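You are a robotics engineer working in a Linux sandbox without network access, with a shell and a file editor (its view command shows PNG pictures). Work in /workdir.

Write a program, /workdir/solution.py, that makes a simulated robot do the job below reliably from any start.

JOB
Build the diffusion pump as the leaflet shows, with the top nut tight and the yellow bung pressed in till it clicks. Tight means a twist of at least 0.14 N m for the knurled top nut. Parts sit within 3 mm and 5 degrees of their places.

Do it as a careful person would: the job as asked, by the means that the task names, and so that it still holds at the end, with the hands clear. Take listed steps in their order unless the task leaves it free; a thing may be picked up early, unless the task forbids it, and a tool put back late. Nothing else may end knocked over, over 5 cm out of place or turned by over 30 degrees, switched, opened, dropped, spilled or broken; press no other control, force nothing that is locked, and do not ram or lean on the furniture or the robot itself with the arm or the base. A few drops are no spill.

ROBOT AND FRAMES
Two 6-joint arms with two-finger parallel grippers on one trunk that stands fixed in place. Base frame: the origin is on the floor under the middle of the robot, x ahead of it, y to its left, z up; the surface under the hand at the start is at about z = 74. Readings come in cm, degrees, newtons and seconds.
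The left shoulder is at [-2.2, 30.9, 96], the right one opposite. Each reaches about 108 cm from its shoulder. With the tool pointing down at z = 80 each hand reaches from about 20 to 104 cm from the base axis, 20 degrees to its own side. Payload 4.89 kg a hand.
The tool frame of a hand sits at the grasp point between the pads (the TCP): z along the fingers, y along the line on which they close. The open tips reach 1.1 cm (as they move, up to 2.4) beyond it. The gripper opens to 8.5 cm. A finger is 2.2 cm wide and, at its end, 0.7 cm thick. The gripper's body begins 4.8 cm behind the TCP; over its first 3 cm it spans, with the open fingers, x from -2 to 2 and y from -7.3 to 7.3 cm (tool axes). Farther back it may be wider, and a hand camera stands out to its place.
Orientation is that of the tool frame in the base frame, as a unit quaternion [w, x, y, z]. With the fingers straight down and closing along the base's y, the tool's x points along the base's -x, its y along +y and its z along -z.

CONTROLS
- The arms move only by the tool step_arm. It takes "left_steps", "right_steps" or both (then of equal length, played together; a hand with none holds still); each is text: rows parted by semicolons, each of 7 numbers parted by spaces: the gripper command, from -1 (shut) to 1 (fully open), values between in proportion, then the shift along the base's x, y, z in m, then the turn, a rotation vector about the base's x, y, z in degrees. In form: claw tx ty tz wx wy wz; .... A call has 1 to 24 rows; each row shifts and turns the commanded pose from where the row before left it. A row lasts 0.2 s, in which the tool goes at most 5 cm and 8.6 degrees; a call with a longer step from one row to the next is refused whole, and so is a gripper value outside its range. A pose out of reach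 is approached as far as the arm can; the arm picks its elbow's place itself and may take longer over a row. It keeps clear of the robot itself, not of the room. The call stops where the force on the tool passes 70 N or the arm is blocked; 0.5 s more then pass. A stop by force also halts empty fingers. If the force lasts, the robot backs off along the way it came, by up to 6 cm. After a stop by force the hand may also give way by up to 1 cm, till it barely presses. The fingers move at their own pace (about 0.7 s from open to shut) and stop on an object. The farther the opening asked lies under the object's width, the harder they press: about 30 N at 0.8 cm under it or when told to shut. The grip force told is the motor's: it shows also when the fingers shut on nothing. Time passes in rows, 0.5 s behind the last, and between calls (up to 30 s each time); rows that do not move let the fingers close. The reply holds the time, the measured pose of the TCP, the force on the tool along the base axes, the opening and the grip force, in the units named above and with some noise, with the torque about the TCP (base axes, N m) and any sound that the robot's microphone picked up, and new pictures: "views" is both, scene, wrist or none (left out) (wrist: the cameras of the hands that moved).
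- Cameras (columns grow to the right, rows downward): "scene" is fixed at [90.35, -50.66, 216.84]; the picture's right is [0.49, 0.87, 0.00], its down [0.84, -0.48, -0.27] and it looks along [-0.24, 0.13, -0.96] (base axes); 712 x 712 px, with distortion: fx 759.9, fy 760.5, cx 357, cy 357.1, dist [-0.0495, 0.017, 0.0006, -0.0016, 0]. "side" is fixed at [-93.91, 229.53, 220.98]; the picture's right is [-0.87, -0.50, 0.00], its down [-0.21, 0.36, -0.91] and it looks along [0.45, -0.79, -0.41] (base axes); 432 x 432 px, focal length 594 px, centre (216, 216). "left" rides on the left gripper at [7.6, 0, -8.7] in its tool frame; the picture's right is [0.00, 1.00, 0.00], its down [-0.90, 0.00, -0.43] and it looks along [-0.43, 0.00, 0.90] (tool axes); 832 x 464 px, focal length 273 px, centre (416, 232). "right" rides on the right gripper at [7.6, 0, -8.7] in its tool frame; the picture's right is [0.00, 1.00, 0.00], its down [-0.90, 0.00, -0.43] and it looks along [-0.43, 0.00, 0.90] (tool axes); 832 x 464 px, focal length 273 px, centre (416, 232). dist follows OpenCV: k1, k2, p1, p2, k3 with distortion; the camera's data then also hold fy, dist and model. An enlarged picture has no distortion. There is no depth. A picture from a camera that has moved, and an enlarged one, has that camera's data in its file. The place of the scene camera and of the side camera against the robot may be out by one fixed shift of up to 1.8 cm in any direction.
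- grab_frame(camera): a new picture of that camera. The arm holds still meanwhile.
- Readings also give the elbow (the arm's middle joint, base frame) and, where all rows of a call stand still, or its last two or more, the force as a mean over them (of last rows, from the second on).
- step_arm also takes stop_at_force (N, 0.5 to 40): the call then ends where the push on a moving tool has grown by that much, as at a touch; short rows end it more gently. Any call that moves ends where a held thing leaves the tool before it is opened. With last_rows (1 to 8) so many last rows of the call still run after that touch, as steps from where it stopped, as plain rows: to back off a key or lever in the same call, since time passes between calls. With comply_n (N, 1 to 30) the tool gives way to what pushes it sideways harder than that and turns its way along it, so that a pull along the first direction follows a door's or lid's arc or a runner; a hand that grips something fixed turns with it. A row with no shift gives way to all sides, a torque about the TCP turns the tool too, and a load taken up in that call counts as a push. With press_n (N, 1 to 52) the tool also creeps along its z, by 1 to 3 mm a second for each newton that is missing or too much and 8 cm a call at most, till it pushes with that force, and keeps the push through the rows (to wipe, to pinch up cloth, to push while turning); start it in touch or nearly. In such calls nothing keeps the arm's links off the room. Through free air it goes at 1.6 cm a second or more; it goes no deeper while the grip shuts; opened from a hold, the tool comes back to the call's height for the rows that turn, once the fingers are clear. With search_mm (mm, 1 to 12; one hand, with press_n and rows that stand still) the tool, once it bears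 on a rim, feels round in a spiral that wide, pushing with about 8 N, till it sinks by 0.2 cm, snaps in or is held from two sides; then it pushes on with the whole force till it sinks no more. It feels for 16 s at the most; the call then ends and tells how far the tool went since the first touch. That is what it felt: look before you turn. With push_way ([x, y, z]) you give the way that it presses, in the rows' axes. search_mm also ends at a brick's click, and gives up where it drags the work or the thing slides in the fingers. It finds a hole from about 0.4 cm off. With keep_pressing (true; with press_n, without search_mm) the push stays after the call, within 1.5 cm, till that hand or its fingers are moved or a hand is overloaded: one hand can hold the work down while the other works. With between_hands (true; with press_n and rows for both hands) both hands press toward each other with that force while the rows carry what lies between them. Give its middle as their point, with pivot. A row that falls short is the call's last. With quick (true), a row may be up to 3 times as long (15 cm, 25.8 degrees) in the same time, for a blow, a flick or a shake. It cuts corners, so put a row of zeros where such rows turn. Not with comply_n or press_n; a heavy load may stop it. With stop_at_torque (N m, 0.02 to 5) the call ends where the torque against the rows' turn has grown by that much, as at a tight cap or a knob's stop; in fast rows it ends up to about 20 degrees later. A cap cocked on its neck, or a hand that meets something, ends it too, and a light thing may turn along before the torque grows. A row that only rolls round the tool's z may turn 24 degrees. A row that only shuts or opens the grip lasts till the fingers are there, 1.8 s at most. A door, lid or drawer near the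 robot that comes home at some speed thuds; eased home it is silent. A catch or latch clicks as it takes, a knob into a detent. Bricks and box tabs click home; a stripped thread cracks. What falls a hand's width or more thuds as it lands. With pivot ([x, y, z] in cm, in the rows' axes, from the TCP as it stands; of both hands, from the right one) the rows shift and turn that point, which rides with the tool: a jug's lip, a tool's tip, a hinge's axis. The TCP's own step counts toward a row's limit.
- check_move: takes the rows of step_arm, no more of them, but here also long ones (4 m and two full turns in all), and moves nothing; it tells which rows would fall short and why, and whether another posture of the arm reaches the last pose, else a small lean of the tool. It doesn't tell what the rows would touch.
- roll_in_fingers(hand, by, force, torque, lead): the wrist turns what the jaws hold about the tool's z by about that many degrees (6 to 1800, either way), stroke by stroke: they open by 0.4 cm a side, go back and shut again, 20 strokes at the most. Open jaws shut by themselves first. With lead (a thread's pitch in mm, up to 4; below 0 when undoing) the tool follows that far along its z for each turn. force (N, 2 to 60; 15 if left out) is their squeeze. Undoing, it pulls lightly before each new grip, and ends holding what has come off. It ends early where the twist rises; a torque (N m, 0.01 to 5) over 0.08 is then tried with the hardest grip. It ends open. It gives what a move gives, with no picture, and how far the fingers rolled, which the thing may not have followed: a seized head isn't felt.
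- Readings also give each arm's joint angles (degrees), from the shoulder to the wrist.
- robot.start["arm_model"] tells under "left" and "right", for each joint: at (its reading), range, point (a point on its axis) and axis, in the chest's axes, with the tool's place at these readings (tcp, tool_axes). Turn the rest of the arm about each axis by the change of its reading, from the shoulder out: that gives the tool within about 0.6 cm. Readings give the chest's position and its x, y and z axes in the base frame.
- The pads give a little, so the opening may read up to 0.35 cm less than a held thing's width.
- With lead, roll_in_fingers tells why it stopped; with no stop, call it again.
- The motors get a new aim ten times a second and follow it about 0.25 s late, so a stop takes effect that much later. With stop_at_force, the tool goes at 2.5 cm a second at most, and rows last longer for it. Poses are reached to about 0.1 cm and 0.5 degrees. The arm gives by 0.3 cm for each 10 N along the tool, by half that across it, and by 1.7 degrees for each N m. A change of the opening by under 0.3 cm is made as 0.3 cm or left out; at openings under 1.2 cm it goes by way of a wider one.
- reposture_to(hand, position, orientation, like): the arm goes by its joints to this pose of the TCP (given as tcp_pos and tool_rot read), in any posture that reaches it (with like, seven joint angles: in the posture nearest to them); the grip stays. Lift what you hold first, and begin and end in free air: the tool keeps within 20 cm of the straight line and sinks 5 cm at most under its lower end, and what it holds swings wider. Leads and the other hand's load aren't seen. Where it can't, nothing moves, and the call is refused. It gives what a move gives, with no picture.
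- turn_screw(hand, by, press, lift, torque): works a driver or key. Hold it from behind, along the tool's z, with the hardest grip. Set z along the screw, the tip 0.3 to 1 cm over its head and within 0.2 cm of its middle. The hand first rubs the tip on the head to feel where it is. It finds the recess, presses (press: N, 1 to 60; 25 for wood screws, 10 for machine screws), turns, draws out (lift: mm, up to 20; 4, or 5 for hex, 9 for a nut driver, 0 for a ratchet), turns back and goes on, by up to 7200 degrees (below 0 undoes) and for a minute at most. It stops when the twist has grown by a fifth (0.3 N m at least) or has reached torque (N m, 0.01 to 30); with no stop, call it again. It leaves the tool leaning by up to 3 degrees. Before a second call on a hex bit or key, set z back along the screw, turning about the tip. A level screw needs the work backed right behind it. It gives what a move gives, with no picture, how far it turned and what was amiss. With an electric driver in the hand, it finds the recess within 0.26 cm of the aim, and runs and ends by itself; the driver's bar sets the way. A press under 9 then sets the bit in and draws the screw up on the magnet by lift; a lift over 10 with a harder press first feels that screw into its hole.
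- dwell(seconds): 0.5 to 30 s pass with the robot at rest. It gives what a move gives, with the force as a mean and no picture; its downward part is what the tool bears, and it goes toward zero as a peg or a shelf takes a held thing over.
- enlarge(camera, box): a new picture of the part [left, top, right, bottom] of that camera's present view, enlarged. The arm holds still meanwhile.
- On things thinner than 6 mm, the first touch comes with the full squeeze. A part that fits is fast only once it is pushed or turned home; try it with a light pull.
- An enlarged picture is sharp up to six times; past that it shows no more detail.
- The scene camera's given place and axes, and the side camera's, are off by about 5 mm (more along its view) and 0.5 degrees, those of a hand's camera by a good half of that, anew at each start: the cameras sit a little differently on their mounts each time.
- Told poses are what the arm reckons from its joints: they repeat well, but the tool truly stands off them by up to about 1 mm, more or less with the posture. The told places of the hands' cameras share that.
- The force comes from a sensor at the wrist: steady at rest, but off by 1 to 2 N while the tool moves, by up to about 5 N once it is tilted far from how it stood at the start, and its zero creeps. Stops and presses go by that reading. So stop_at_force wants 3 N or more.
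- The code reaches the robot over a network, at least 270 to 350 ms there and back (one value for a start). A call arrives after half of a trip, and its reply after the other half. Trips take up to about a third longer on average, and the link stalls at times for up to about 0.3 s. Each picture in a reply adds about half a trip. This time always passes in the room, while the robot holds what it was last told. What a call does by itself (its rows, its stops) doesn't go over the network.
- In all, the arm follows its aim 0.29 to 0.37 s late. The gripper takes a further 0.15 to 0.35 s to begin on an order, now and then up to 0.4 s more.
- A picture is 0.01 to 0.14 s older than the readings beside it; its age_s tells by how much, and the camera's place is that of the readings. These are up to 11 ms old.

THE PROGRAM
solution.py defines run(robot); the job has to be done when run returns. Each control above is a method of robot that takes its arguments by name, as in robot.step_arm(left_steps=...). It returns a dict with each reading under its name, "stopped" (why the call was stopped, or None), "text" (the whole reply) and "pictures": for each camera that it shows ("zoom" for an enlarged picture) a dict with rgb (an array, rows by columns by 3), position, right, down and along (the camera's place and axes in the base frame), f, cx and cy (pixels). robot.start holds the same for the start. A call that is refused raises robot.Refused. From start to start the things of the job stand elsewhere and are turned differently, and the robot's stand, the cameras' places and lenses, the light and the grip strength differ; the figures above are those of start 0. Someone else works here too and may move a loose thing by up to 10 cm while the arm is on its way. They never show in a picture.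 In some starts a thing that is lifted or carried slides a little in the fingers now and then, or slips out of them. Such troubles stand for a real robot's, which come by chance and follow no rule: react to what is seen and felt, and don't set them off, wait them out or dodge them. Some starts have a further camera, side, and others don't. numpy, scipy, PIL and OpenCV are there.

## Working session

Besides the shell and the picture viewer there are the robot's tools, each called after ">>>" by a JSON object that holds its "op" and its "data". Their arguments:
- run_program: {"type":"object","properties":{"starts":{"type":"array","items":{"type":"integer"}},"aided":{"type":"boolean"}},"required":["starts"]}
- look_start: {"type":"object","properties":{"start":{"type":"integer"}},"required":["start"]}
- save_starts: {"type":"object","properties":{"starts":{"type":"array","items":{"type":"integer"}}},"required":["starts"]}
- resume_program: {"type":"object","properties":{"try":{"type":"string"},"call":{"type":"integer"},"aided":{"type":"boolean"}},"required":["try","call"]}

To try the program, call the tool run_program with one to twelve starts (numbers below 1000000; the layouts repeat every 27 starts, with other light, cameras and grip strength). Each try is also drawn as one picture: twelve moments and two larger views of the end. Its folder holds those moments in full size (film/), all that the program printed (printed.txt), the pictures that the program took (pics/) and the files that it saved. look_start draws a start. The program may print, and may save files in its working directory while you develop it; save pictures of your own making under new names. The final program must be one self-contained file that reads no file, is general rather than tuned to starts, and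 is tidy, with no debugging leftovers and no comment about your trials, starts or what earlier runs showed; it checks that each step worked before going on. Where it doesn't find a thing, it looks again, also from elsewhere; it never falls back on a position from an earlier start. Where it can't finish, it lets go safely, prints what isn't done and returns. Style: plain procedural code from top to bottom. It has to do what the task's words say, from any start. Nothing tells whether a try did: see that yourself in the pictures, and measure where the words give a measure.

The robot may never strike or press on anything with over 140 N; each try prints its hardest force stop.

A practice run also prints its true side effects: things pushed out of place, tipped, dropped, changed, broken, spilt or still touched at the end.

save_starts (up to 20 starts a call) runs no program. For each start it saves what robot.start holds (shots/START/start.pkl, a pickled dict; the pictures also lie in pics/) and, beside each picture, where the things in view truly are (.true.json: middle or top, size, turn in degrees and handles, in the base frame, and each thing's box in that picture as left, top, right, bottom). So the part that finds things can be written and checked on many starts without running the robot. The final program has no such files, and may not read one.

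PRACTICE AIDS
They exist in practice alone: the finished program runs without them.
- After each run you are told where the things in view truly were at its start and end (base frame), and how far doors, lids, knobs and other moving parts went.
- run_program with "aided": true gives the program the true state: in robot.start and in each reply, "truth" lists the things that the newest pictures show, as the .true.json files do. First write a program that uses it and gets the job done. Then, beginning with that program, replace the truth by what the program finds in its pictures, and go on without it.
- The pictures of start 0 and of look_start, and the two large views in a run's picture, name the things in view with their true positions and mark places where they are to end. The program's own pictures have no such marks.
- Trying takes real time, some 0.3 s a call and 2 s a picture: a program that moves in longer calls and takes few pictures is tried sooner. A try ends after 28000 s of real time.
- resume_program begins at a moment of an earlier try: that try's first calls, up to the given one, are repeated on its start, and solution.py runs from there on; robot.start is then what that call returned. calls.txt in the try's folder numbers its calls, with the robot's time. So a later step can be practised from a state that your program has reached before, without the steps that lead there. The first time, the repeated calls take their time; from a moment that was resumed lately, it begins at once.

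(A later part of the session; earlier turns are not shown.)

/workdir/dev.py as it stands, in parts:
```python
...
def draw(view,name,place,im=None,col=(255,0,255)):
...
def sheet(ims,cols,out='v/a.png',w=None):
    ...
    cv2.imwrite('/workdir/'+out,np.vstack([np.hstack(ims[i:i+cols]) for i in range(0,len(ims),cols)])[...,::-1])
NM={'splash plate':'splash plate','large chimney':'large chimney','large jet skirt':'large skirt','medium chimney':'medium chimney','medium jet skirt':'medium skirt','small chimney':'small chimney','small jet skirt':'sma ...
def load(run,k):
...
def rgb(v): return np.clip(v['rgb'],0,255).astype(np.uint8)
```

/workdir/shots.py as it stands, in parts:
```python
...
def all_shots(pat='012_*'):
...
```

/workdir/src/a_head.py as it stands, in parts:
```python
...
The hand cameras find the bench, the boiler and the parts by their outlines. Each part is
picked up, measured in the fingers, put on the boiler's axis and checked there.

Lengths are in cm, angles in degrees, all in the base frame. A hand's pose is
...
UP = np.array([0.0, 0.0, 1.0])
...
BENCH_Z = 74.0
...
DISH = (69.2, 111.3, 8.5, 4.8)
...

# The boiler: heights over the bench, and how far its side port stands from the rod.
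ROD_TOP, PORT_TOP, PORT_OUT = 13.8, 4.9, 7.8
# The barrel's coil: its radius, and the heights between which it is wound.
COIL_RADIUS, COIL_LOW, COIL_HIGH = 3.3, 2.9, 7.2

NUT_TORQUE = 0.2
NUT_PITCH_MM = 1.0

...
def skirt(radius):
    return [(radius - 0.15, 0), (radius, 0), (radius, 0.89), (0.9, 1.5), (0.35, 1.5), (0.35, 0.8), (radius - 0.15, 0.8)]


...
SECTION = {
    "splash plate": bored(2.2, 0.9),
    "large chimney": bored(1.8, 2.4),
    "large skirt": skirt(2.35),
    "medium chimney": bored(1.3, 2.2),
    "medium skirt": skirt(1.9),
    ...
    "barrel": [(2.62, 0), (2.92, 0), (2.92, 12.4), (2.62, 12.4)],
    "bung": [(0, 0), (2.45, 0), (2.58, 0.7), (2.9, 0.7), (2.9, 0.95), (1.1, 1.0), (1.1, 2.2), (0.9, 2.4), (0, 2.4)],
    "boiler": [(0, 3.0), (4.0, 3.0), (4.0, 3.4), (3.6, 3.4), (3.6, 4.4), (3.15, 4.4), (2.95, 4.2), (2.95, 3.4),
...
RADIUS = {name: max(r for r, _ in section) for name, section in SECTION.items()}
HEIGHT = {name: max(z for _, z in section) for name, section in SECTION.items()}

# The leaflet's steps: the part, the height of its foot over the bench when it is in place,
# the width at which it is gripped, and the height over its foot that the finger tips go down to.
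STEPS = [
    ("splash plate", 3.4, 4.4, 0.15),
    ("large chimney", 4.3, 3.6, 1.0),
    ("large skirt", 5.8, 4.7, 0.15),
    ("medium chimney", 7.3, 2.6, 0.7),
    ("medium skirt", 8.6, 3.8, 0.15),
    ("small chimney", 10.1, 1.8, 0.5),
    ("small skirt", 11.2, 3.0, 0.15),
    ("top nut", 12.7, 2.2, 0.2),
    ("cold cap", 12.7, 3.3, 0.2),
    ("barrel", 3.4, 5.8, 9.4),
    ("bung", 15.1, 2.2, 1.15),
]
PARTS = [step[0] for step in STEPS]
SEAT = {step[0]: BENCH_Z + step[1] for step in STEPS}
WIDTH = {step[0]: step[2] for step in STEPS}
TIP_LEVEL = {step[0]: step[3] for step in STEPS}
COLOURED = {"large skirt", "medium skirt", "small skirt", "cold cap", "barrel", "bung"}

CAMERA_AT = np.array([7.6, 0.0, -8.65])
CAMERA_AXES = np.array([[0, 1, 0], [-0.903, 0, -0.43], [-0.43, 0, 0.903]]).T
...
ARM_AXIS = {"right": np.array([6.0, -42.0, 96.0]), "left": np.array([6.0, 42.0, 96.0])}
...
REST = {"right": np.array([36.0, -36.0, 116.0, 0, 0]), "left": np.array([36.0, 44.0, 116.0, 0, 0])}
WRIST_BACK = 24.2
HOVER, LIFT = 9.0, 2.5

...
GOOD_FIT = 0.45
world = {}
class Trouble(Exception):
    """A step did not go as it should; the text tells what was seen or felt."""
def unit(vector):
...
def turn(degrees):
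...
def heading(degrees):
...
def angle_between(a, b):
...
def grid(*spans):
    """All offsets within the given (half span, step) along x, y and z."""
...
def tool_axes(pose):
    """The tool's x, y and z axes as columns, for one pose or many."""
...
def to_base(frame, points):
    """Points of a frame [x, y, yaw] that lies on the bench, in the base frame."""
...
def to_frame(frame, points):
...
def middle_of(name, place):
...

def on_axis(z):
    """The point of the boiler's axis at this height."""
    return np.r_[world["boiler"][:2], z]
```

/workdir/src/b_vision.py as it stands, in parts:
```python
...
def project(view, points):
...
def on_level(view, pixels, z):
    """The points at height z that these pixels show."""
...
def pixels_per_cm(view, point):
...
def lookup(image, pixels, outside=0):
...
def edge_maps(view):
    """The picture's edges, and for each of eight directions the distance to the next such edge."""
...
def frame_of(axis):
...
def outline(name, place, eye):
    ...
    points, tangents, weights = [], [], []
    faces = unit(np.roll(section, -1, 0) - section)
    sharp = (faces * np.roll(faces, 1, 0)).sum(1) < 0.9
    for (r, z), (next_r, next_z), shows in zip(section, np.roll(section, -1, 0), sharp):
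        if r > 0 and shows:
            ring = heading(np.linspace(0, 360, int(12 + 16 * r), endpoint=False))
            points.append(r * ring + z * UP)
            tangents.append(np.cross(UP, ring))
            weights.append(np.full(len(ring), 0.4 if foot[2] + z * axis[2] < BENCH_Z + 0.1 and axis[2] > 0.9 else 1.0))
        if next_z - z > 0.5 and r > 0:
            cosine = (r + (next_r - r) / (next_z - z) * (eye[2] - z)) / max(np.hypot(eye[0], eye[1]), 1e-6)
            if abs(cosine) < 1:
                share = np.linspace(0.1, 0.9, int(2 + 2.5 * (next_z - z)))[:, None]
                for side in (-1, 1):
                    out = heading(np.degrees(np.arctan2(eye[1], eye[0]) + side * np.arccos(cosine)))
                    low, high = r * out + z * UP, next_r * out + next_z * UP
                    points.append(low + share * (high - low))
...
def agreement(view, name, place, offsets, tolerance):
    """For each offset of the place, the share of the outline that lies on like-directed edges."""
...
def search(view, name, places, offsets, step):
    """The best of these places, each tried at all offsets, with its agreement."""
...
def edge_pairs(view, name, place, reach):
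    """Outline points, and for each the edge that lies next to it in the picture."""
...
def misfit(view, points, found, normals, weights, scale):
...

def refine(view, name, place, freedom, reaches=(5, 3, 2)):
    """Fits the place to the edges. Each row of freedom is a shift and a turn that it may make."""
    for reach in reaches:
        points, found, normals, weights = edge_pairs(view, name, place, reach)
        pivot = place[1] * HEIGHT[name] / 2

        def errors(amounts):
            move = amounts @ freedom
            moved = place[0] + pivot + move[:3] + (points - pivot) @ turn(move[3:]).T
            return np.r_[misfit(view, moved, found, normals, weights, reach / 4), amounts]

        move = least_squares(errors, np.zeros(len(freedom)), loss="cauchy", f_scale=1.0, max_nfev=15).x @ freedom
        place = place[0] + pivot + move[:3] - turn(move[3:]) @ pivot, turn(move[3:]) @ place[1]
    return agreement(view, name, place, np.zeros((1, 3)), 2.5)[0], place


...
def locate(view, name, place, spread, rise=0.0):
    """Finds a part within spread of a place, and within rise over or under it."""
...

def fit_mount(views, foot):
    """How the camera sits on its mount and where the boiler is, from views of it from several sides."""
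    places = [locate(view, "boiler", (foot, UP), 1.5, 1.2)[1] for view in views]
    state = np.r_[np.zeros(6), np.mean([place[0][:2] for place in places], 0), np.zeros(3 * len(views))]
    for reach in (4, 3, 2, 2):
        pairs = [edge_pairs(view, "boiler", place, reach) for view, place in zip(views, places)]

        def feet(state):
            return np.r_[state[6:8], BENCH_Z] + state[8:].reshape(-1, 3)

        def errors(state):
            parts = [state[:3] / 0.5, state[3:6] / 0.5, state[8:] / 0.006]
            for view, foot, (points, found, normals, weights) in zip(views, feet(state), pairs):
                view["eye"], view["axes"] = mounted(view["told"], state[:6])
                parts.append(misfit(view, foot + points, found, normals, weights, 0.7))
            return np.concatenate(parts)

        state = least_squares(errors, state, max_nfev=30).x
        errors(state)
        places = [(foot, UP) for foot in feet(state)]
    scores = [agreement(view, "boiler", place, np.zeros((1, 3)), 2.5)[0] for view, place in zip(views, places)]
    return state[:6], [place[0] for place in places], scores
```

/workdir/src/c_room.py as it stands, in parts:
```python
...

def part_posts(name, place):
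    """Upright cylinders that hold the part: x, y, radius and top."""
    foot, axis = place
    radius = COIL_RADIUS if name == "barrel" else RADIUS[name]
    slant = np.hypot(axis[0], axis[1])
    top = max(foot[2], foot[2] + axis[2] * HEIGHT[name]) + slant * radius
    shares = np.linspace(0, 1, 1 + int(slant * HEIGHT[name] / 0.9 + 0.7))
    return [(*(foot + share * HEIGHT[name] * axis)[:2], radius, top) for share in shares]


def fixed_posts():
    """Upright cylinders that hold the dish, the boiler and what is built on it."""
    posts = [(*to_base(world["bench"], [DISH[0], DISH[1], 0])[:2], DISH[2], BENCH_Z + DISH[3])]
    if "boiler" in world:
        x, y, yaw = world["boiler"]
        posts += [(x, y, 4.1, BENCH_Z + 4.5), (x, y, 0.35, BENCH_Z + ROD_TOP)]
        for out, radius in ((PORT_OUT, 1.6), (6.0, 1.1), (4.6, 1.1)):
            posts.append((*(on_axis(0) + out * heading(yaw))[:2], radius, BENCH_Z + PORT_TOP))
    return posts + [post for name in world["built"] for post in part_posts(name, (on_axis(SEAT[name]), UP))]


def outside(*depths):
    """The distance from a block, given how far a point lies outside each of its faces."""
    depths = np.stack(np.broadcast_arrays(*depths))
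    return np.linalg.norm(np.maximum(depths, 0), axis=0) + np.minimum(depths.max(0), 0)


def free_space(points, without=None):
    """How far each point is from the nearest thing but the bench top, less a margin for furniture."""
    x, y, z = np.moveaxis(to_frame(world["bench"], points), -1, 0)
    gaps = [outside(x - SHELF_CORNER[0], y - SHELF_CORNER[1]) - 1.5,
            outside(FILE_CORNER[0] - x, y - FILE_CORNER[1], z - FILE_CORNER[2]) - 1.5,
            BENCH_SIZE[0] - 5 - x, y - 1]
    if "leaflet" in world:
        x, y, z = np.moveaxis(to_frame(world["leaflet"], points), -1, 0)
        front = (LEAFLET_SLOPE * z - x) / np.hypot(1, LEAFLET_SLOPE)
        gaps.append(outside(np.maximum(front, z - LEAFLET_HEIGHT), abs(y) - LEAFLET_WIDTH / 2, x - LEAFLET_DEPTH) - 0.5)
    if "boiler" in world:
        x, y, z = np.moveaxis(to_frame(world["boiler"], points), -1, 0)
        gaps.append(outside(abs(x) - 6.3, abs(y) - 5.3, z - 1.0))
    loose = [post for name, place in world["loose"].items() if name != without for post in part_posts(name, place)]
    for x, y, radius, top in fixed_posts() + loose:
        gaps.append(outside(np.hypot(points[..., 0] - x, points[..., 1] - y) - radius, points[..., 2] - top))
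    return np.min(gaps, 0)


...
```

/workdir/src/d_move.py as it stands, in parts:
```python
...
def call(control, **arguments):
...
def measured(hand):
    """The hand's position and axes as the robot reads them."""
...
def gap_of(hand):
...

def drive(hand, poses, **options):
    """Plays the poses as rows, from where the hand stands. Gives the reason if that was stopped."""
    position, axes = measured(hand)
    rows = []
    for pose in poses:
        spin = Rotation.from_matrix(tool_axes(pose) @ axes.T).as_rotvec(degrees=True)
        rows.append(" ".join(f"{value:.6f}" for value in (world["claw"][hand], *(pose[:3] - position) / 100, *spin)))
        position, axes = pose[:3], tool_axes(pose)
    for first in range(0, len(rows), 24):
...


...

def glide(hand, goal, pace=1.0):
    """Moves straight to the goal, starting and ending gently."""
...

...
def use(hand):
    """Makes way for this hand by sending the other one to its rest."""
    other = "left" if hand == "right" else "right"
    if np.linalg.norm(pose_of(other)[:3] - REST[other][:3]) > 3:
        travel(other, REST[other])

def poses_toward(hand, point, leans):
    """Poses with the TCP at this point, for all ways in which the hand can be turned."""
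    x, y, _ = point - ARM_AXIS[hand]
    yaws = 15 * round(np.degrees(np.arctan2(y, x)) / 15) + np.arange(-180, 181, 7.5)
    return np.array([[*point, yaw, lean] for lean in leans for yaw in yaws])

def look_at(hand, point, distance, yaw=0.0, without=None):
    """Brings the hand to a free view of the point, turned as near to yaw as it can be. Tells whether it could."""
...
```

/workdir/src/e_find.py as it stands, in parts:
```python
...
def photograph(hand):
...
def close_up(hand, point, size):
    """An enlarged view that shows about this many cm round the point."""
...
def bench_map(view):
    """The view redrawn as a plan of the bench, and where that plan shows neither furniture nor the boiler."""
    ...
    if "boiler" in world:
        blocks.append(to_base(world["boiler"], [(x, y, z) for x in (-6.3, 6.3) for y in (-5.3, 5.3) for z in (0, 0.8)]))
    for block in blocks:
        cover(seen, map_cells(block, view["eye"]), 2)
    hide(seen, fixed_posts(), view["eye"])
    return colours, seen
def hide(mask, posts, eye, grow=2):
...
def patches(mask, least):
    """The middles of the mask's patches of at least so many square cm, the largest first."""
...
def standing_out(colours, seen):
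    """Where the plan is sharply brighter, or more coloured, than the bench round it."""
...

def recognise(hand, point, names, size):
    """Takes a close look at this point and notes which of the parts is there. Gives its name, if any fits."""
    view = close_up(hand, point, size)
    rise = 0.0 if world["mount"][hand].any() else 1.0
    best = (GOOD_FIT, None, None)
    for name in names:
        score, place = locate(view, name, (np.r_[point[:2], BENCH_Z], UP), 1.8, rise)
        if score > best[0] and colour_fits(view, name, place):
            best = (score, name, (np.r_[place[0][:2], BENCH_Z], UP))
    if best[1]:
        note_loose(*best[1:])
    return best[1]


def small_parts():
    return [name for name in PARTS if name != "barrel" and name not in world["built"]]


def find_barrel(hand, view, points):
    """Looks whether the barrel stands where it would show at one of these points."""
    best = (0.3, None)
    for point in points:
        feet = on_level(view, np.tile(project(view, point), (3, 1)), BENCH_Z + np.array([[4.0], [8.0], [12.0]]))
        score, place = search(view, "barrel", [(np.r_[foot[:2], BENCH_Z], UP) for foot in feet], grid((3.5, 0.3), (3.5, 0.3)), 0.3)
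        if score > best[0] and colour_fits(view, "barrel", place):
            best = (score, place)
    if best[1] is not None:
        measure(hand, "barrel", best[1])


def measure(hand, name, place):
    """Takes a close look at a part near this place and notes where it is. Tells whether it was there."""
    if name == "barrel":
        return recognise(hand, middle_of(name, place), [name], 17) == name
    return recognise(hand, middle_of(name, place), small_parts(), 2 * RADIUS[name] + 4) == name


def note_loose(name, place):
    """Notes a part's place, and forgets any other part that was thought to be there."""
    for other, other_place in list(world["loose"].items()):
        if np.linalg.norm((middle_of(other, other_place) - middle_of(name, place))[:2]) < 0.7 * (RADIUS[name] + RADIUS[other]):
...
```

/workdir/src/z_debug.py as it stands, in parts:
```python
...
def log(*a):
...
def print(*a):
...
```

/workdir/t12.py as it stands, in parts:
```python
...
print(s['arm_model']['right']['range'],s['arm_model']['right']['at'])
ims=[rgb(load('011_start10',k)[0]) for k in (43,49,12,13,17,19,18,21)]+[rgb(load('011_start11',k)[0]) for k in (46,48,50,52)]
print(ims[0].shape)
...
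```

View /workdir/v/a.png

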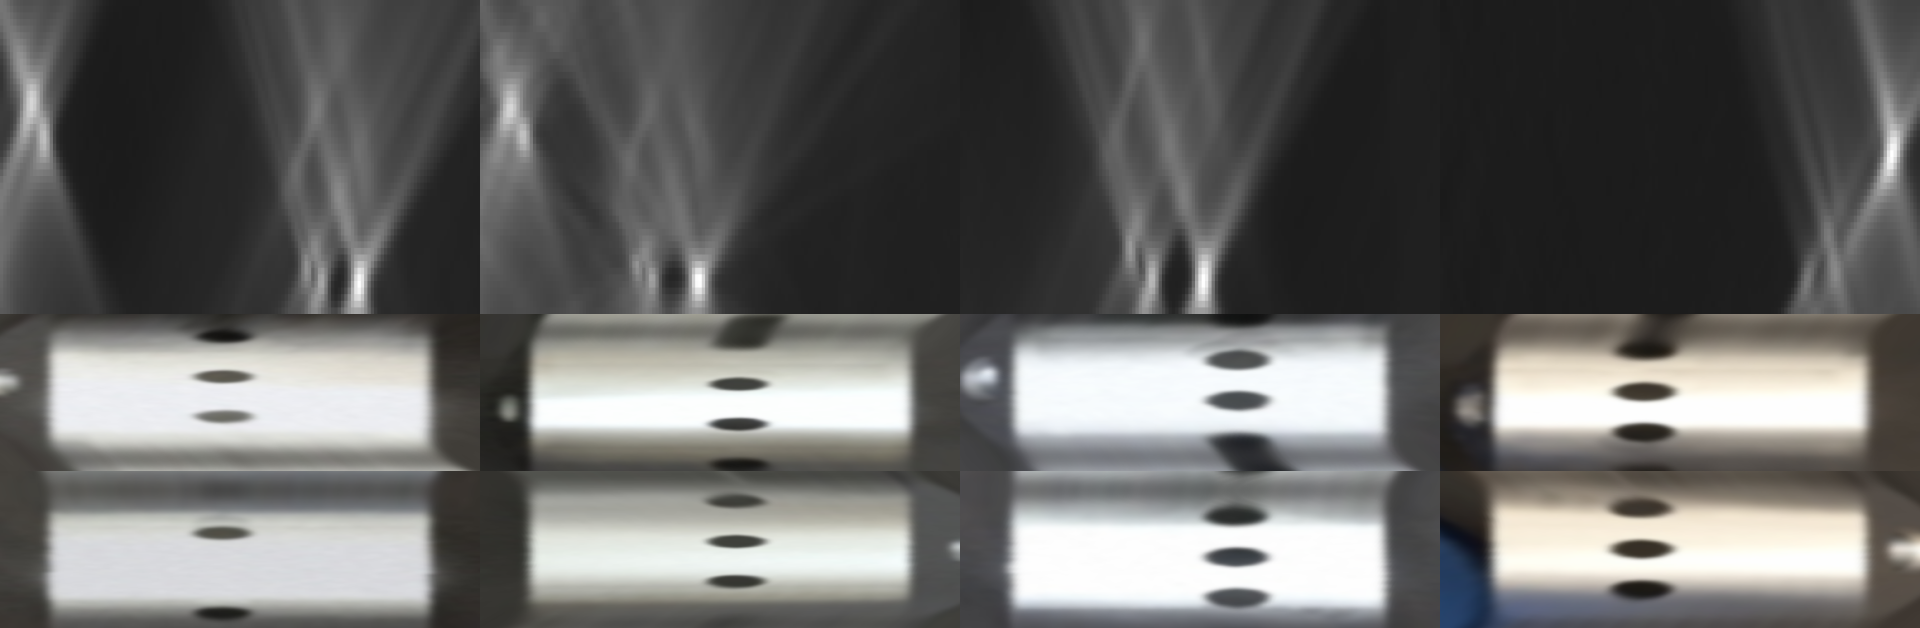

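```bash
cd /workdir && grep -n "seat\|look" runs/011_start5/log.txt | head -5 | cut -c1-200; cat > t14.py <<'E'
from dev import *
import re
ims=[]
for run,k,name in(('011_start10',13,'large chimney'),('011_start10',17,'medium chimney'),('011_start10',19,'small chimney'),('012_start0',0,'small chimney')):
    if k==0:
        from shots import all_shots
        k=all_shots()[0]['ids'][1]
    v,t=load(run,k);c=np.array(t[name]['centre']);H=HEIGHT[name]
    sc,pl=locate(v,name,(c-UP*H/2,UP),.5);e=unit((v['eye']-pl[0])*[1,1,0]);side=np.cross(UP,e);a=np.radians(np.linspace(-90,90,232))
    zz=np.linspace(-.3,H+.3,416);P=pl[0]+zz[None,:,None]*UP+RADIUS[name]*(np.cos(a)[:,None,None]*e+np.sin(a)[:,None,None]*side)
    px=project(v,P).astype(np.float32);u=cv2.remap(rgb(v),px[...,0],px[...,1],1);ims.append(np.clip(u*2.,0,255).astype(np.uint8))
    prof=u[50:180].mean((0,2));m=(zz>.5)&(zz<H-.4);d=cv2.GaussianBlur(prof[None],(0,0),40)[0]-prof;print(name,round(sc,2),zz[m][d[m].argmax()].round(2))
for l in open('runs/011_start5/log.txt'):
    m=re.search(r'seat splash plate .* v(\d+)',l)
    if m:
        v,t=load('011_start5',int(m.group(1)));edge_maps(v);print(v['grain'])
        ims+=[cv2.resize(x,(416,232),interpolation=cv2.INTER_AREA) for x in(rgb(v),draw(v,'splash plate',(on_axis(SEAT['splash plate']),UP)),np.dstack([v['edges'].astype(np.uint8)*255]*3),np.clip((v['rgb']-200)*4.6,0,255).astype(np.uint8))]
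sheet(ims,4)
E
python3 t14.py
```

```text
7:[17 36] look [ 69.68 -35.6  106.    -0.     0.23] True
23:[50 90]   seat splash plate None 0.3 v24  TRUE [71.6, -35.9, 77.8] 0
25:[51 92] look [ 71.61 -35.95 105.99  -0.11  -0.  ] True
26:[53 94] look [ 69.71 -35.66 106.    -0.11   0.11] True
27:[55 98] look [ 71.78 -62.65 106.03   0.     0.  ] True
large chimney 0.79 2.0
medium chimney 0.84 1.8
small chimney 0.79 1.6
small chimney 0.8 0.73
0.6697002649307251
```

View /workdir/v/a.png

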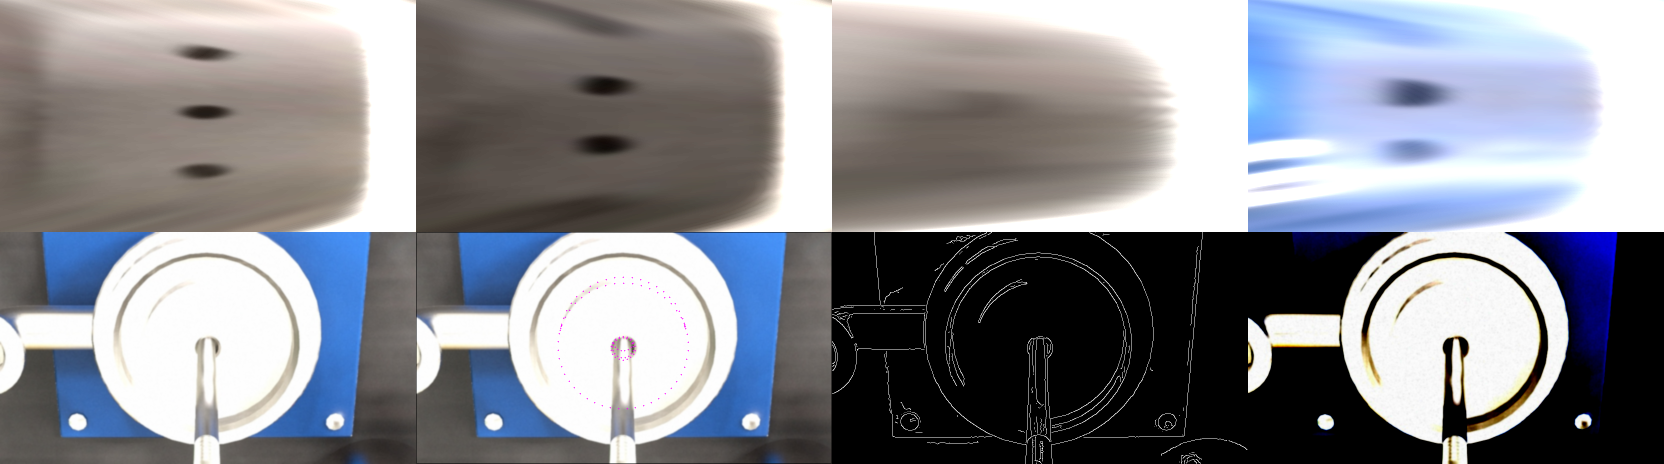

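```bash
cd /workdir && cp -r src src_v2 && python3 - <<'E'
import re
def sub(f,a,b,n=1):
    s=open(f).read(); assert s.count(a)>=1,(f,a); open(f,'w').write(s.replace(a,b) if n==0 else s.replace(a,b,n))
f='src/a_head.py'
sub(f,'''picked up, measured in the fingers, put on the boiler's axis and checked there.
''','''picked up, measured in the fingers, put on the boiler's axis and checked there. A part that
has fallen is found again and stood up: by leaning the hand if it lies on its side, by
passing it to the other hand if it lies upside down.
''')
sub(f,'''# The boiler: heights over the bench, and how far its side port stands from the rod.
ROD_TOP, PORT_TOP, PORT_OUT = 13.8, 4.9, 7.8
''','''# The boiler: heights over the bench, how far its side port stands from the rod, and its plate.
ROD_TOP, PORT_TOP, PORT_OUT = 13.8, 4.9, 7.8
PLATE_X, PLATE_Y, PLATE_TOP = 6.0, 5.0, 0.6
''')
sub(f,'''COIL_RADIUS, COIL_LOW, COIL_HIGH = 3.3, 2.9, 7.2
''','''COIL_RADIUS, COIL_LOW, COIL_HIGH = 3.3, 2.9, 7.2
# How far a chimney's side holes are under its top, and how deep a skirt is hollowed.
HOLES_DOWN, SKIRT_HOLLOW = 1.2, 0.9
''')
sub(f,'''    return [(radius - 0.15, 0), (radius, 0), (radius, 0.89), (0.9, 1.5), (0.35, 1.5), (0.35, 0.8), (radius - 0.15, 0.8)]''',
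'''    return [(radius - 0.27, 0), (radius, 0), (radius, 0.89), (0.9, 1.5), (0.35, 1.5), (0.35, SKIRT_HOLLOW + 0.1),
            (0.44, SKIRT_HOLLOW), (radius - 0.35, SKIRT_HOLLOW - 0.05)]''')
sub(f,'''[(0, 0), (2.45, 0), (2.58, 0.7), (2.9, 0.7),''','''[(0, 0), (2.42, 0), (2.58, 0.1), (2.58, 0.72), (2.9, 0.72),''')
sub(f,'''HEIGHT = {name: max(z for _, z in section) for name, section in SECTION.items()}
''','''HEIGHT = {name: max(z for _, z in section) for name, section in SECTION.items()}
OUTERMOST = dict(RADIUS, barrel=COIL_RADIUS)
''')
s=open(f).read()
a=s.index("# The leaflet's steps");b=s.index("COLOURED =")
s=s[:a]+'''# The leaflet's steps: the part, the height of its foot over the bench when it is in place,
# the width at which it is gripped, the height over its foot that the finger tips go down to,
# and the tilts at which it can lie after a fall.
STEPS = [
    ("splash plate", 3.4, 4.4, 0.15, (90,)),
    ("large chimney", 4.3, 3.6, 1.0, (90,)),
    ("large skirt", 5.8, 4.7, 0.15, (180,)),
    ("medium chimney", 7.3, 2.6, 0.7, (90,)),
    ("medium skirt", 8.6, 3.8, 0.15, (180,)),
    ("small chimney", 10.1, 1.8, 0.5, (90,)),
    ("small skirt", 11.2, 3.0, 0.15, (180,)),
    ("top nut", 12.7, 2.2, 0.2, (90,)),
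    ("cold cap", 12.7, 3.3, 0.2, (90, 180)),
    ("barrel", 3.4, 5.8, 9.4, (90,)),
    ("bung", 15.1, 2.2, 1.15, (144, 180)),
]
PARTS = [step[0] for step in STEPS]
SEAT = {step[0]: BENCH_Z + step[1] for step in STEPS}
WIDTH = {step[0]: step[2] for step in STEPS}
TIP_LEVEL = {step[0]: step[3] for step in STEPS}
FALLEN_TILTS = {step[0]: step[4] for step in STEPS}
'''+s[b:]
s=s.replace('''WRIST_BACK = 24.2
''','''OTHER = {"right": "left", "left": "right"}
WRIST_BACK = 24.2
''').replace("- 3.3\n\n\n\ndef","- 3.3\n\n\ndef")
s=s.replace('''def on_axis(z):''','''def underside(name, axis):
    """How far over its foot the part's lowest point is when its top points this way."""
    coil = OUTERMOST[name] - RADIUS[name]
    return min(z * axis[2] - (r + coil) * np.hypot(axis[0], axis[1]) for r, z in SECTION[name])


def resting(name, point, axis, level=BENCH_Z):
    """The place of a part that rests on this level with its middle over the point."""
    return np.r_[(point - axis * HEIGHT[name] / 2)[:2], level - underside(name, axis)], axis


def tilted_axes(tilt, step):
    """The directions with this tilt from upright, every so many degrees all round."""
    yaws = np.arange(0.0, 360, step if tilt % 180 else 360)
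    return np.sin(np.radians(tilt)) * heading(yaws) + np.cos(np.radians(tilt)) * UP


def on_axis(z):''')
s+='''

def off_axis(point):
    return np.linalg.norm(point[:2] - world["boiler"][:2])
'''
open(f,'w').write(s)

f='src/b_vision.py'
sub(f,"and axis[2] > 0.9 else 1.0","and abs(axis[2]) > 0.9 else 1.0")
s=open(f).read()
a=s.index("def refine(");b=s.index("def fit_mount")
s=s[:a]+'''def refine(views, name, place, freedom, reaches=(5, 3, 2)):
    """Fits the place to the edges in the views. Each row of freedom is a shift and a turn that it may make."""
    for reach in reaches:
        pairs = [edge_pairs(view, name, place, reach) for view in views]
        pivot = place[1] * HEIGHT[name] / 2

        def errors(amounts):
            move = amounts @ freedom
            middle, spin = place[0] + pivot + move[:3], turn(move[3:])
            return np.concatenate([amounts] + [misfit(view, middle + (points - pivot) @ spin.T, *edges, reach / 4)
                                               for view, (points, *edges) in zip(views, pairs)])

        move = least_squares(errors, np.zeros(len(freedom)), loss="cauchy", f_scale=1.0, max_nfev=15).x @ freedom
        place = place[0] + pivot + move[:3] - turn(move[3:]) @ pivot, turn(move[3:]) @ place[1]
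    return np.mean([agreement(view, name, place, np.zeros((1, 3)), 2.5)[0] for view in views]), place


TUMBLING = np.diag([1.0, 1, 1, 5, 5, 5])
SLIDING, FLOATING, SWIVELLING = TUMBLING[:2], TUMBLING[:3], TUMBLING[[0, 1, 5]]


def locate(view, name, place, spread, rise=0.0):
    """Finds a part within spread of a place, and within rise over or under it."""
    step = max(spread / 9, 0.06)
    _, place = search(view, name, [place], grid((spread, step), (spread, step), (rise, 2 * step)), step)
    fine = step / 3
    _, place = search(view, name, [place], grid((1.3 * step, fine), (1.3 * step, fine), (min(rise, 2 * step), 2 * fine)), fine)
    return refine([view], name, place, FLOATING if rise else SLIDING)


def locate_fallen(view, name, point, tilt, spread):
    """Finds a part that lies on the bench at this tilt, turned any way, within spread of the point."""
    step = spread / 10
    places = [resting(name, point, axis) for axis in tilted_axes(tilt, 12)]
    _, place = search(view, name, places, grid((spread, step), (spread, step)), step)
    places = [resting(name, middle_of(name, place), turn(yaw * UP) @ place[1]) for yaw in (0, -3, 3, -6, 6, -9, 9)]
    _, place = search(view, name, places, grid((1.3 * step, step / 3), (1.3 * step, step / 3)), step / 3)
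    score, place = refine([view], name, place, SWIVELLING)
    return score, top_end_first(view, name, place)


def side_colours(view, name, place, heights):
    """The colours round that side of the part which faces the camera, at these heights over its foot."""
    foot, axis = place
    ring = heading(np.arange(0, 360, 4.0)) @ frame_of(axis).T
    ring = ring[np.argsort(ring @ (foot - view["eye"]))[:30]] * (RADIUS[name] + OUTERMOST[name]) / 2
    return np.array([lookup(view["rgb"], project(view, foot + z * axis + ring)) for z in heights])


def warmth(colours):
    return np.median((colours[..., 0] - colours[..., 2]) / (colours.max(-1) + 5))


def coil_shows(view, place):
    return warmth(side_colours(view, "barrel", place, np.arange(COIL_LOW + 0.5, 5.3, 0.2)))


def holes_show(view, name, place):
    under, at, over = side_colours(view, name, place, HEIGHT[name] - HOLES_DOWN + np.array([-0.25, 0, 0.25])).mean(2)
    return np.sort(np.minimum(under, over) - at)[-5:].mean()


def top_end_first(view, name, place):
    """Tells the ends of a lying barrel or chimney apart by its coil or its holes."""
    ways = [place, (place[0] + HEIGHT[name] * place[1], -place[1])]
    if abs(place[1][2]) > 0.5 or not (name == "barrel" or "chimney" in name):
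        return place
    return max(ways, key=lambda way: coil_shows(view, way) if name == "barrel" else holes_show(view, name, way))


def colour_fits(view, name, place):
    """Whether the part is brass, copper or yellow if it should be, and grey if not."""
    if name == "barrel":
        return coil_shows(view, place) > 0.3
    foot, axis = place
    ring = heading(np.arange(0, 360, 10.0)) @ frame_of(axis).T * 0.7 * RADIUS[name]
    face = foot + axis * HEIGHT[name] * (0.5 + 0.45 * unit(view["eye"] - foot) @ axis) + ring
    shade = warmth(lookup(view["rgb"], project(view, face)))
    return shade > 0.3 if name in COLOURED else shade < 0.4


'''+s[b:]
open(f,'w').write(s)

f='src/c_room.py'
s=open(f).read()
a=s.index("def part_posts");b=s.index("def outside")
s=s[:a]+'''def part_posts(name, place):
    """Upright cylinders that hold the part: x, y, radius and top."""
    foot, axis = place
    slant = np.hypot(axis[0], axis[1])
    top = foot[2] - underside(name, -axis)
    end = slant * min(HEIGHT[name], OUTERMOST[name]) / 2
    heights = np.linspace(end, HEIGHT[name] - end, 1 + int(slant * HEIGHT[name] / 0.9 + 0.7))
    return [(*(foot + z * axis)[:2], np.hypot(OUTERMOST[name], end), top) for z in heights]


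def all_posts(without=()):
    """Upright cylinders that hold the dish, the loose parts and the pump, but for those named."""
    posts = [(*to_base(world["bench"], [DISH[0], DISH[1], 0])[:2], DISH[2], BENCH_Z + DISH[3])]
    places = [item for item in world["loose"].items() if item[0] not in without]
    if "boiler" in world and "pump" not in without:
        x, y, yaw = world["boiler"]
        posts += [(x, y, 4.05, BENCH_Z + 3.45), (x, y, 3.65, BENCH_Z + 4.45), (x, y, 0.35, BENCH_Z + ROD_TOP)]
        for out, radius in ((PORT_OUT, 1.6), (6.0, 1.1), (4.6, 1.1)):
            posts.append((*(on_axis(0) + out * heading(yaw))[:2], radius, BENCH_Z + PORT_TOP))
        places += [(name, (on_axis(SEAT[name]), UP)) for name in world["built"]]
    return posts + [post for name, place in places for post in part_posts(name, place)]


def ground_level(points, without):
    """The height of whatever a falling thing would land on at each point."""
    x, y, _ = np.moveaxis(to_frame(world["boiler"], points), -1, 0)
    level = BENCH_Z + PLATE_TOP * ((abs(x) < PLATE_X) & (abs(y) < PLATE_Y))
    for x, y, radius, top in all_posts(without):
        under = np.hypot(points[..., 0] - x, points[..., 1] - y) < max(radius - 0.4, 0.3)
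        level = np.where(under, np.maximum(level, top), level)
    return level


'''+s[b:]
s=s.replace("without=None","without=()")
s=s.replace('''        gaps.append(outside(abs(x) - 6.3, abs(y) - 5.3, z - 1.0))
    loose = [post for name, place in world["loose"].items() if name != without for post in part_posts(name, place)]
    for x, y, radius, top in fixed_posts() + loose:''','''        gaps.append(outside(abs(x) - PLATE_X - 0.2, abs(y) - PLATE_Y - 0.2, z - PLATE_TOP))
    for x, y, radius, top in all_posts(without):''')
open(f,'w').write(s)

f='src/d_move.py'
s=open(f).read()
a=s.index("def drive(");b=s.index("def glide(")
s=s[:a]+'''def row(hand, shift, spin):
    return " ".join(f"{value:.6f}" for value in (world["claw"][hand], *shift / 100, *spin))


def turn_between(start, end):
    return Rotation.from_matrix(end @ start.T).as_rotvec(degrees=True)


def drive(hand, poses, **options):
    """Plays the poses as rows, from where the hand stands. Gives the reason if that was stopped."""
    position, axes = measured(hand)
    rows = []
    for pose in poses:
        rows.append(row(hand, pose[:3] - position, turn_between(axes, tool_axes(pose))))
        position, axes = pose[:3], tool_axes(pose)
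    for first in range(0, len(rows), 24):
        if call("step_arm", **{hand + "_steps": ";".join(rows[first:first + 24])}, **options)["stopped"]:
            break
    check_hold(hand)
    return world["reply"]["stopped"]


def steer(hand, position, axes, count, **options):
    """Moves in equal rows to a position with any tool axes. Gives the reason if that was stopped."""
    start, start_axes = measured(hand)
    step = row(hand, (position - start) / count, turn_between(start_axes, axes) / count)
    return call("step_arm", **{hand + "_steps": ";".join([step] * count)}, **options)["stopped"]


def grip_width(name, axis):
    """The part's width between the fingers, when its top points this way in the tool frame."""
    return np.select([abs(axis[..., 1]) > 0.7, axis[..., 2] > -0.5], [HEIGHT[name], 2 * RADIUS[name]], WIDTH[name])[()]


def check_hold(hand):
    if world["held"][hand]:
        name, _, axis = world["held"][hand]
        width = grip_width(name, axis)
        if gap_of(hand) < min(width - 0.6, 0.8 * width):
            world["held"][hand] = None
            world["last seen"][name] = measured(hand)[0]
            raise Trouble(f"the {name} slipped out of the fingers")


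'''+s[b:]
s=s.replace('''    other = "left" if hand == "right" else "right"
''','''    other = OTHER[hand]
''').replace("without=None","without=()")
s=s.replace('''def poses_toward(hand, point, leans):
    """Poses with the TCP at this point, for all ways in which the hand can be turned."""
    x, y, _ = point - ARM_AXIS[hand]
    yaws = 15 * round(np.degrees(np.arctan2(y, x)) / 15) + np.arange(-180, 181, 7.5)
''','''def poses_toward(hand, point, leans, yaw=0.0):
    """Poses with the TCP at this point, for this yaw and for all other ways in which the hand can be turned."""
    x, y, _ = point - ARM_AXIS[hand]
    yaws = yaw + 15 * round((np.degrees(np.arctan2(y, x)) - yaw) / 15) + np.arange(-180, 181, 7.5)
''')
open(f,'w').write(s)

f='src/e_find.py'
sub(f,'''[(x, y, z) for x in (-6.3, 6.3) for y in (-5.3, 5.3) for z in (0, 0.8)]))''','''grid((1, 1), (1, 1), (1, 1)) * [PLATE_X + 0.3, PLATE_Y + 0.3, PLATE_TOP]))''')
sub(f,'''hide(seen, fixed_posts(), view["eye"])''','''hide(seen, all_posts(world["loose"]), view["eye"])''')
s=open(f).read()
a=s.index("def recognise(")
s=s[:a]+'''def recognise(hand, point, names, size):
    """Takes a close look at this point and notes which of the parts is there. Gives its name, if any fits."""
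    view = close_up(hand, point, size)
    noted = {name: place for name, place in world["loose"].items()
             if name in names and np.linalg.norm(middle_of(name, place) - point) < 2.5}
    fits = [(GOOD_FIT, None, None)]

    def consider(name, score, place, doubt=0.0):
        if colour_fits(view, name, place):
            fits.append((score - doubt, name, place))

    for name in names:
        consider(name, *locate(view, name, resting(name, point, UP), 1.8))
    for name, place in noted.items():
        if not on_bench(name, place):
            consider(name, *locate(view, name, place, 0.9))
    if max(fit[0] for fit in fits) < 0.75:
        for name in names:
            for tilt in FALLEN_TILTS[name] if name in noted or name not in world["loose"] else ():
                consider(name, *locate_fallen(view, name, point, tilt, 3.0 if name == "barrel" else 2.0), 0.05)
    _, name, place = max(fits, key=lambda fit: fit[0])
    if name:
        note_loose(name, place)
    return name


def on_bench(name, place):
    """Whether the part rests on the bench alone, upright or in one of the ways that it lies after a fall."""
    foot, axis = place
    return (abs(foot[2] + underside(name, axis) - BENCH_Z) < 0.01
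            and any(abs(angle_between(axis, UP) - tilt) < 0.1 for tilt in (0, *FALLEN_TILTS[name])))


def small_parts():
    return [name for name in PARTS if name != "barrel" and name not in world["built"]]


def find_barrel(hand, view, points):
    """Looks whether the barrel stands or lies where it would show at one of these points."""
    fits = []
    for point in points:
        low, *spots = on_level(view, np.tile(project(view, point), (3, 1)), BENCH_Z + np.array([[4.0], [8.0], [12.0]]))
        standing = [resting("barrel", spot, UP) for spot in (low, *spots)]
        fits.append(search(view, "barrel", standing, grid((3.5, 0.3), (3.5, 0.3)), 0.3))
        if "barrel" not in world["loose"]:
            fits.append(locate_fallen(view, "barrel", low, 90, 4.5))
    fits = [(score, place) for score, place in fits if score > 0.3 and colour_fits(view, "barrel", place)]
    for _, place in sorted(fits, key=lambda fit: -fit[0])[:2]:
        if measure(hand, "barrel", place):
            return


def measure(hand, name, place):
    """Takes a close look at a part near this place and notes where it is. Tells whether it was there."""
    if name == "barrel":
        return recognise(hand, middle_of(name, place), [name], 17) == name
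    return recognise(hand, middle_of(name, place), small_parts(), 2 * RADIUS[name] + 4) == name


def note_loose(name, place):
    """Notes a part's place, and forgets any other part that was thought to be there."""
    for other, other_place in list(world["loose"].items()):
        if np.linalg.norm(middle_of(other, other_place) - middle_of(name, place)) < 0.6 * (RADIUS[name] + RADIUS[other]):
            del world["loose"][other]
    world["loose"][name] = place


def scan(hand):
    """Brings the list of loose parts up to date with what the hand's camera sees. Gives the spots that stay unexplained."""
    view = photograph(hand)
    colours, seen = bench_map(view)
    marked = standing_out(colours, seen)

    def unexplained():
        rest = marked.copy()
        hide(rest, [post for item in world["loose"].items() for post in part_posts(*item)], view["eye"], 3)
        return patches(rest, 0.9)

    for name, place in list(world["loose"].items()):
        if name in world["loose"] and plainly_gone(view, seen, marked, name, place) and not measure(hand, name, place):
            forget(name)
    if "barrel" not in world["built"]:
        find_barrel(hand, view, unexplained())
    tried = []
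    while len(tried) < 16:
        fresh = [point for point in unexplained() if all(np.linalg.norm(point - old) > 1 for old in tried)]
        if not fresh:
            break
        tried.append(fresh[0])
        recognise(hand, fresh[0], small_parts(), 9)
    return unexplained()


def forget(name):
    if name in world["loose"]:
        world["last seen"][name] = middle_of(name, world["loose"].pop(name))


def plainly_gone(view, seen, marked, name, place):
    """Whether the part's place is in full view and shows no part."""
    spot, free = np.ones_like(seen), seen.copy()
    hide(spot, part_posts(name, place), view["eye"], 0)
    hide(free, all_posts([name]), view["eye"])
    spot = spot == 0
    return spot.any() and free[spot].mean() > 0.9 and marked[spot].mean() < 0.1


def survey(wanted, yaw, distance):
    """Looks over the bench until the wanted parts are found. Gives the spots that stayed unexplained."""
    spots = [(x, y, 0) for x, y in ((40, 63), (42, 36), (42, 92), (60, 30), (60, 98), (20, 40), (20, 86))]
    lost = [np.r_[world["last seen"][name][:2], BENCH_Z] for name in wanted if name in world["last seen"]]
    odd = []
    for point in lost + list(to_base(world["bench"], spots)):
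        if any(name not in world["loose"] for name in wanted) and look_at("right", point, distance, yaw):
            odd += scan("right")
    return odd


def best_perch(views, name, point, span):
    """The best fit of the part within span of the point, on or against anything there, in two of the views."""
    tilts = [tilt for tilt in (0, 15, 30, 50, 70, 90, 130, 150, 165, 180) if tilt <= max(FALLEN_TILTS[name])]
    spots = np.r_[point[:2], 0] + grid((span, 0.3), (span, 0.3))
    skin = np.concatenate([r * heading(np.arange(0, 360, 30.0)) + z * UP for r, z in SECTION[name] + [(0, 0)]])
    reach = int((span + HEIGHT[name] + RADIUS[name]) / 0.2)
    ground = ground_level(np.r_[point[:2], 0] + grid((0.2 * reach, 0.2), (0.2 * reach, 0.2)), [name]).reshape(2 * reach + 1, -1)
    hits = []
    for axis in np.concatenate([tilted_axes(tilt, 20 if tilt > 20 else 40) for tilt in tilts]):
        feet, around = spots - axis * [1, 1, 0] * HEIGHT[name] / 2, skin @ frame_of(axis).T
        feet[:, 2] = (lookup(ground, (feet[:, None] + around - point)[..., 1::-1] / 0.2 + reach) - around[:, 2]).max(1)
        scores = np.array([agreement(view, name, (np.r_[point[:2], BENCH_Z + 1], axis), feet - np.r_[point[:2], BENCH_Z + 1],
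                                     0.3 * pixels_per_cm(view, point)) for view in views])
        best = np.sort(scores, 0)[-2:].sum(0).argmax()
        pair = scores[:, best].argsort()[-2:]
        hits.append((scores[pair, best].sum(), (feet[best], axis), [views[index] for index in pair]))
    fits = [(0.0, None)]
    for _, place, pair in sorted(hits, key=lambda hit: -hit[0])[:12]:
        score, place = refine(pair, name, place, TUMBLING, (9, 6, 4, 3, 2))
        place = top_end_first(pair[1], name, place)
        if all(colour_fits(view, name, place) for view in pair):
            fits.append((score, place))
    return max(fits, key=lambda fit: fit[0])


def hunt(name, point, span):
    """Looks from all sides for a part that may lean on or lie on other things near the point."""
    views = [close_up("right", point + 2 * UP, 2 * span + 2 * RADIUS[name])
             for yaw in (0, 80, 150, -80) if look_at("right", point + 2 * UP, 19, yaw, ["pump"] * (off_axis(point) < 1))]
    if len(views) > 1:
        score, place = best_perch(views, name, point, span)
        if score > GOOD_FIT + 0.05:
            world["loose"][name] = place
'''
open(f,'w').write(s)
E
grep -n "look_at" src/*.py
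```

```text
src/d_move.py:117:def look_at(hand, point, distance, yaw=0.0, without=()):
src/e_find.py:294:        if any(name not in world["loose"] for name in wanted) and look_at("right", point, distance, yaw):
src/e_find.py:327:             for yaw in (0, 80, 150, -80) if look_at("right", point + 2 * UP, 19, yaw, ["pump"] * (off_axis(point) < 1))]
src/z_debug.py:50:wrap('look_at',lambda r,*a:log('look',pose_of(a[0]),r))
```

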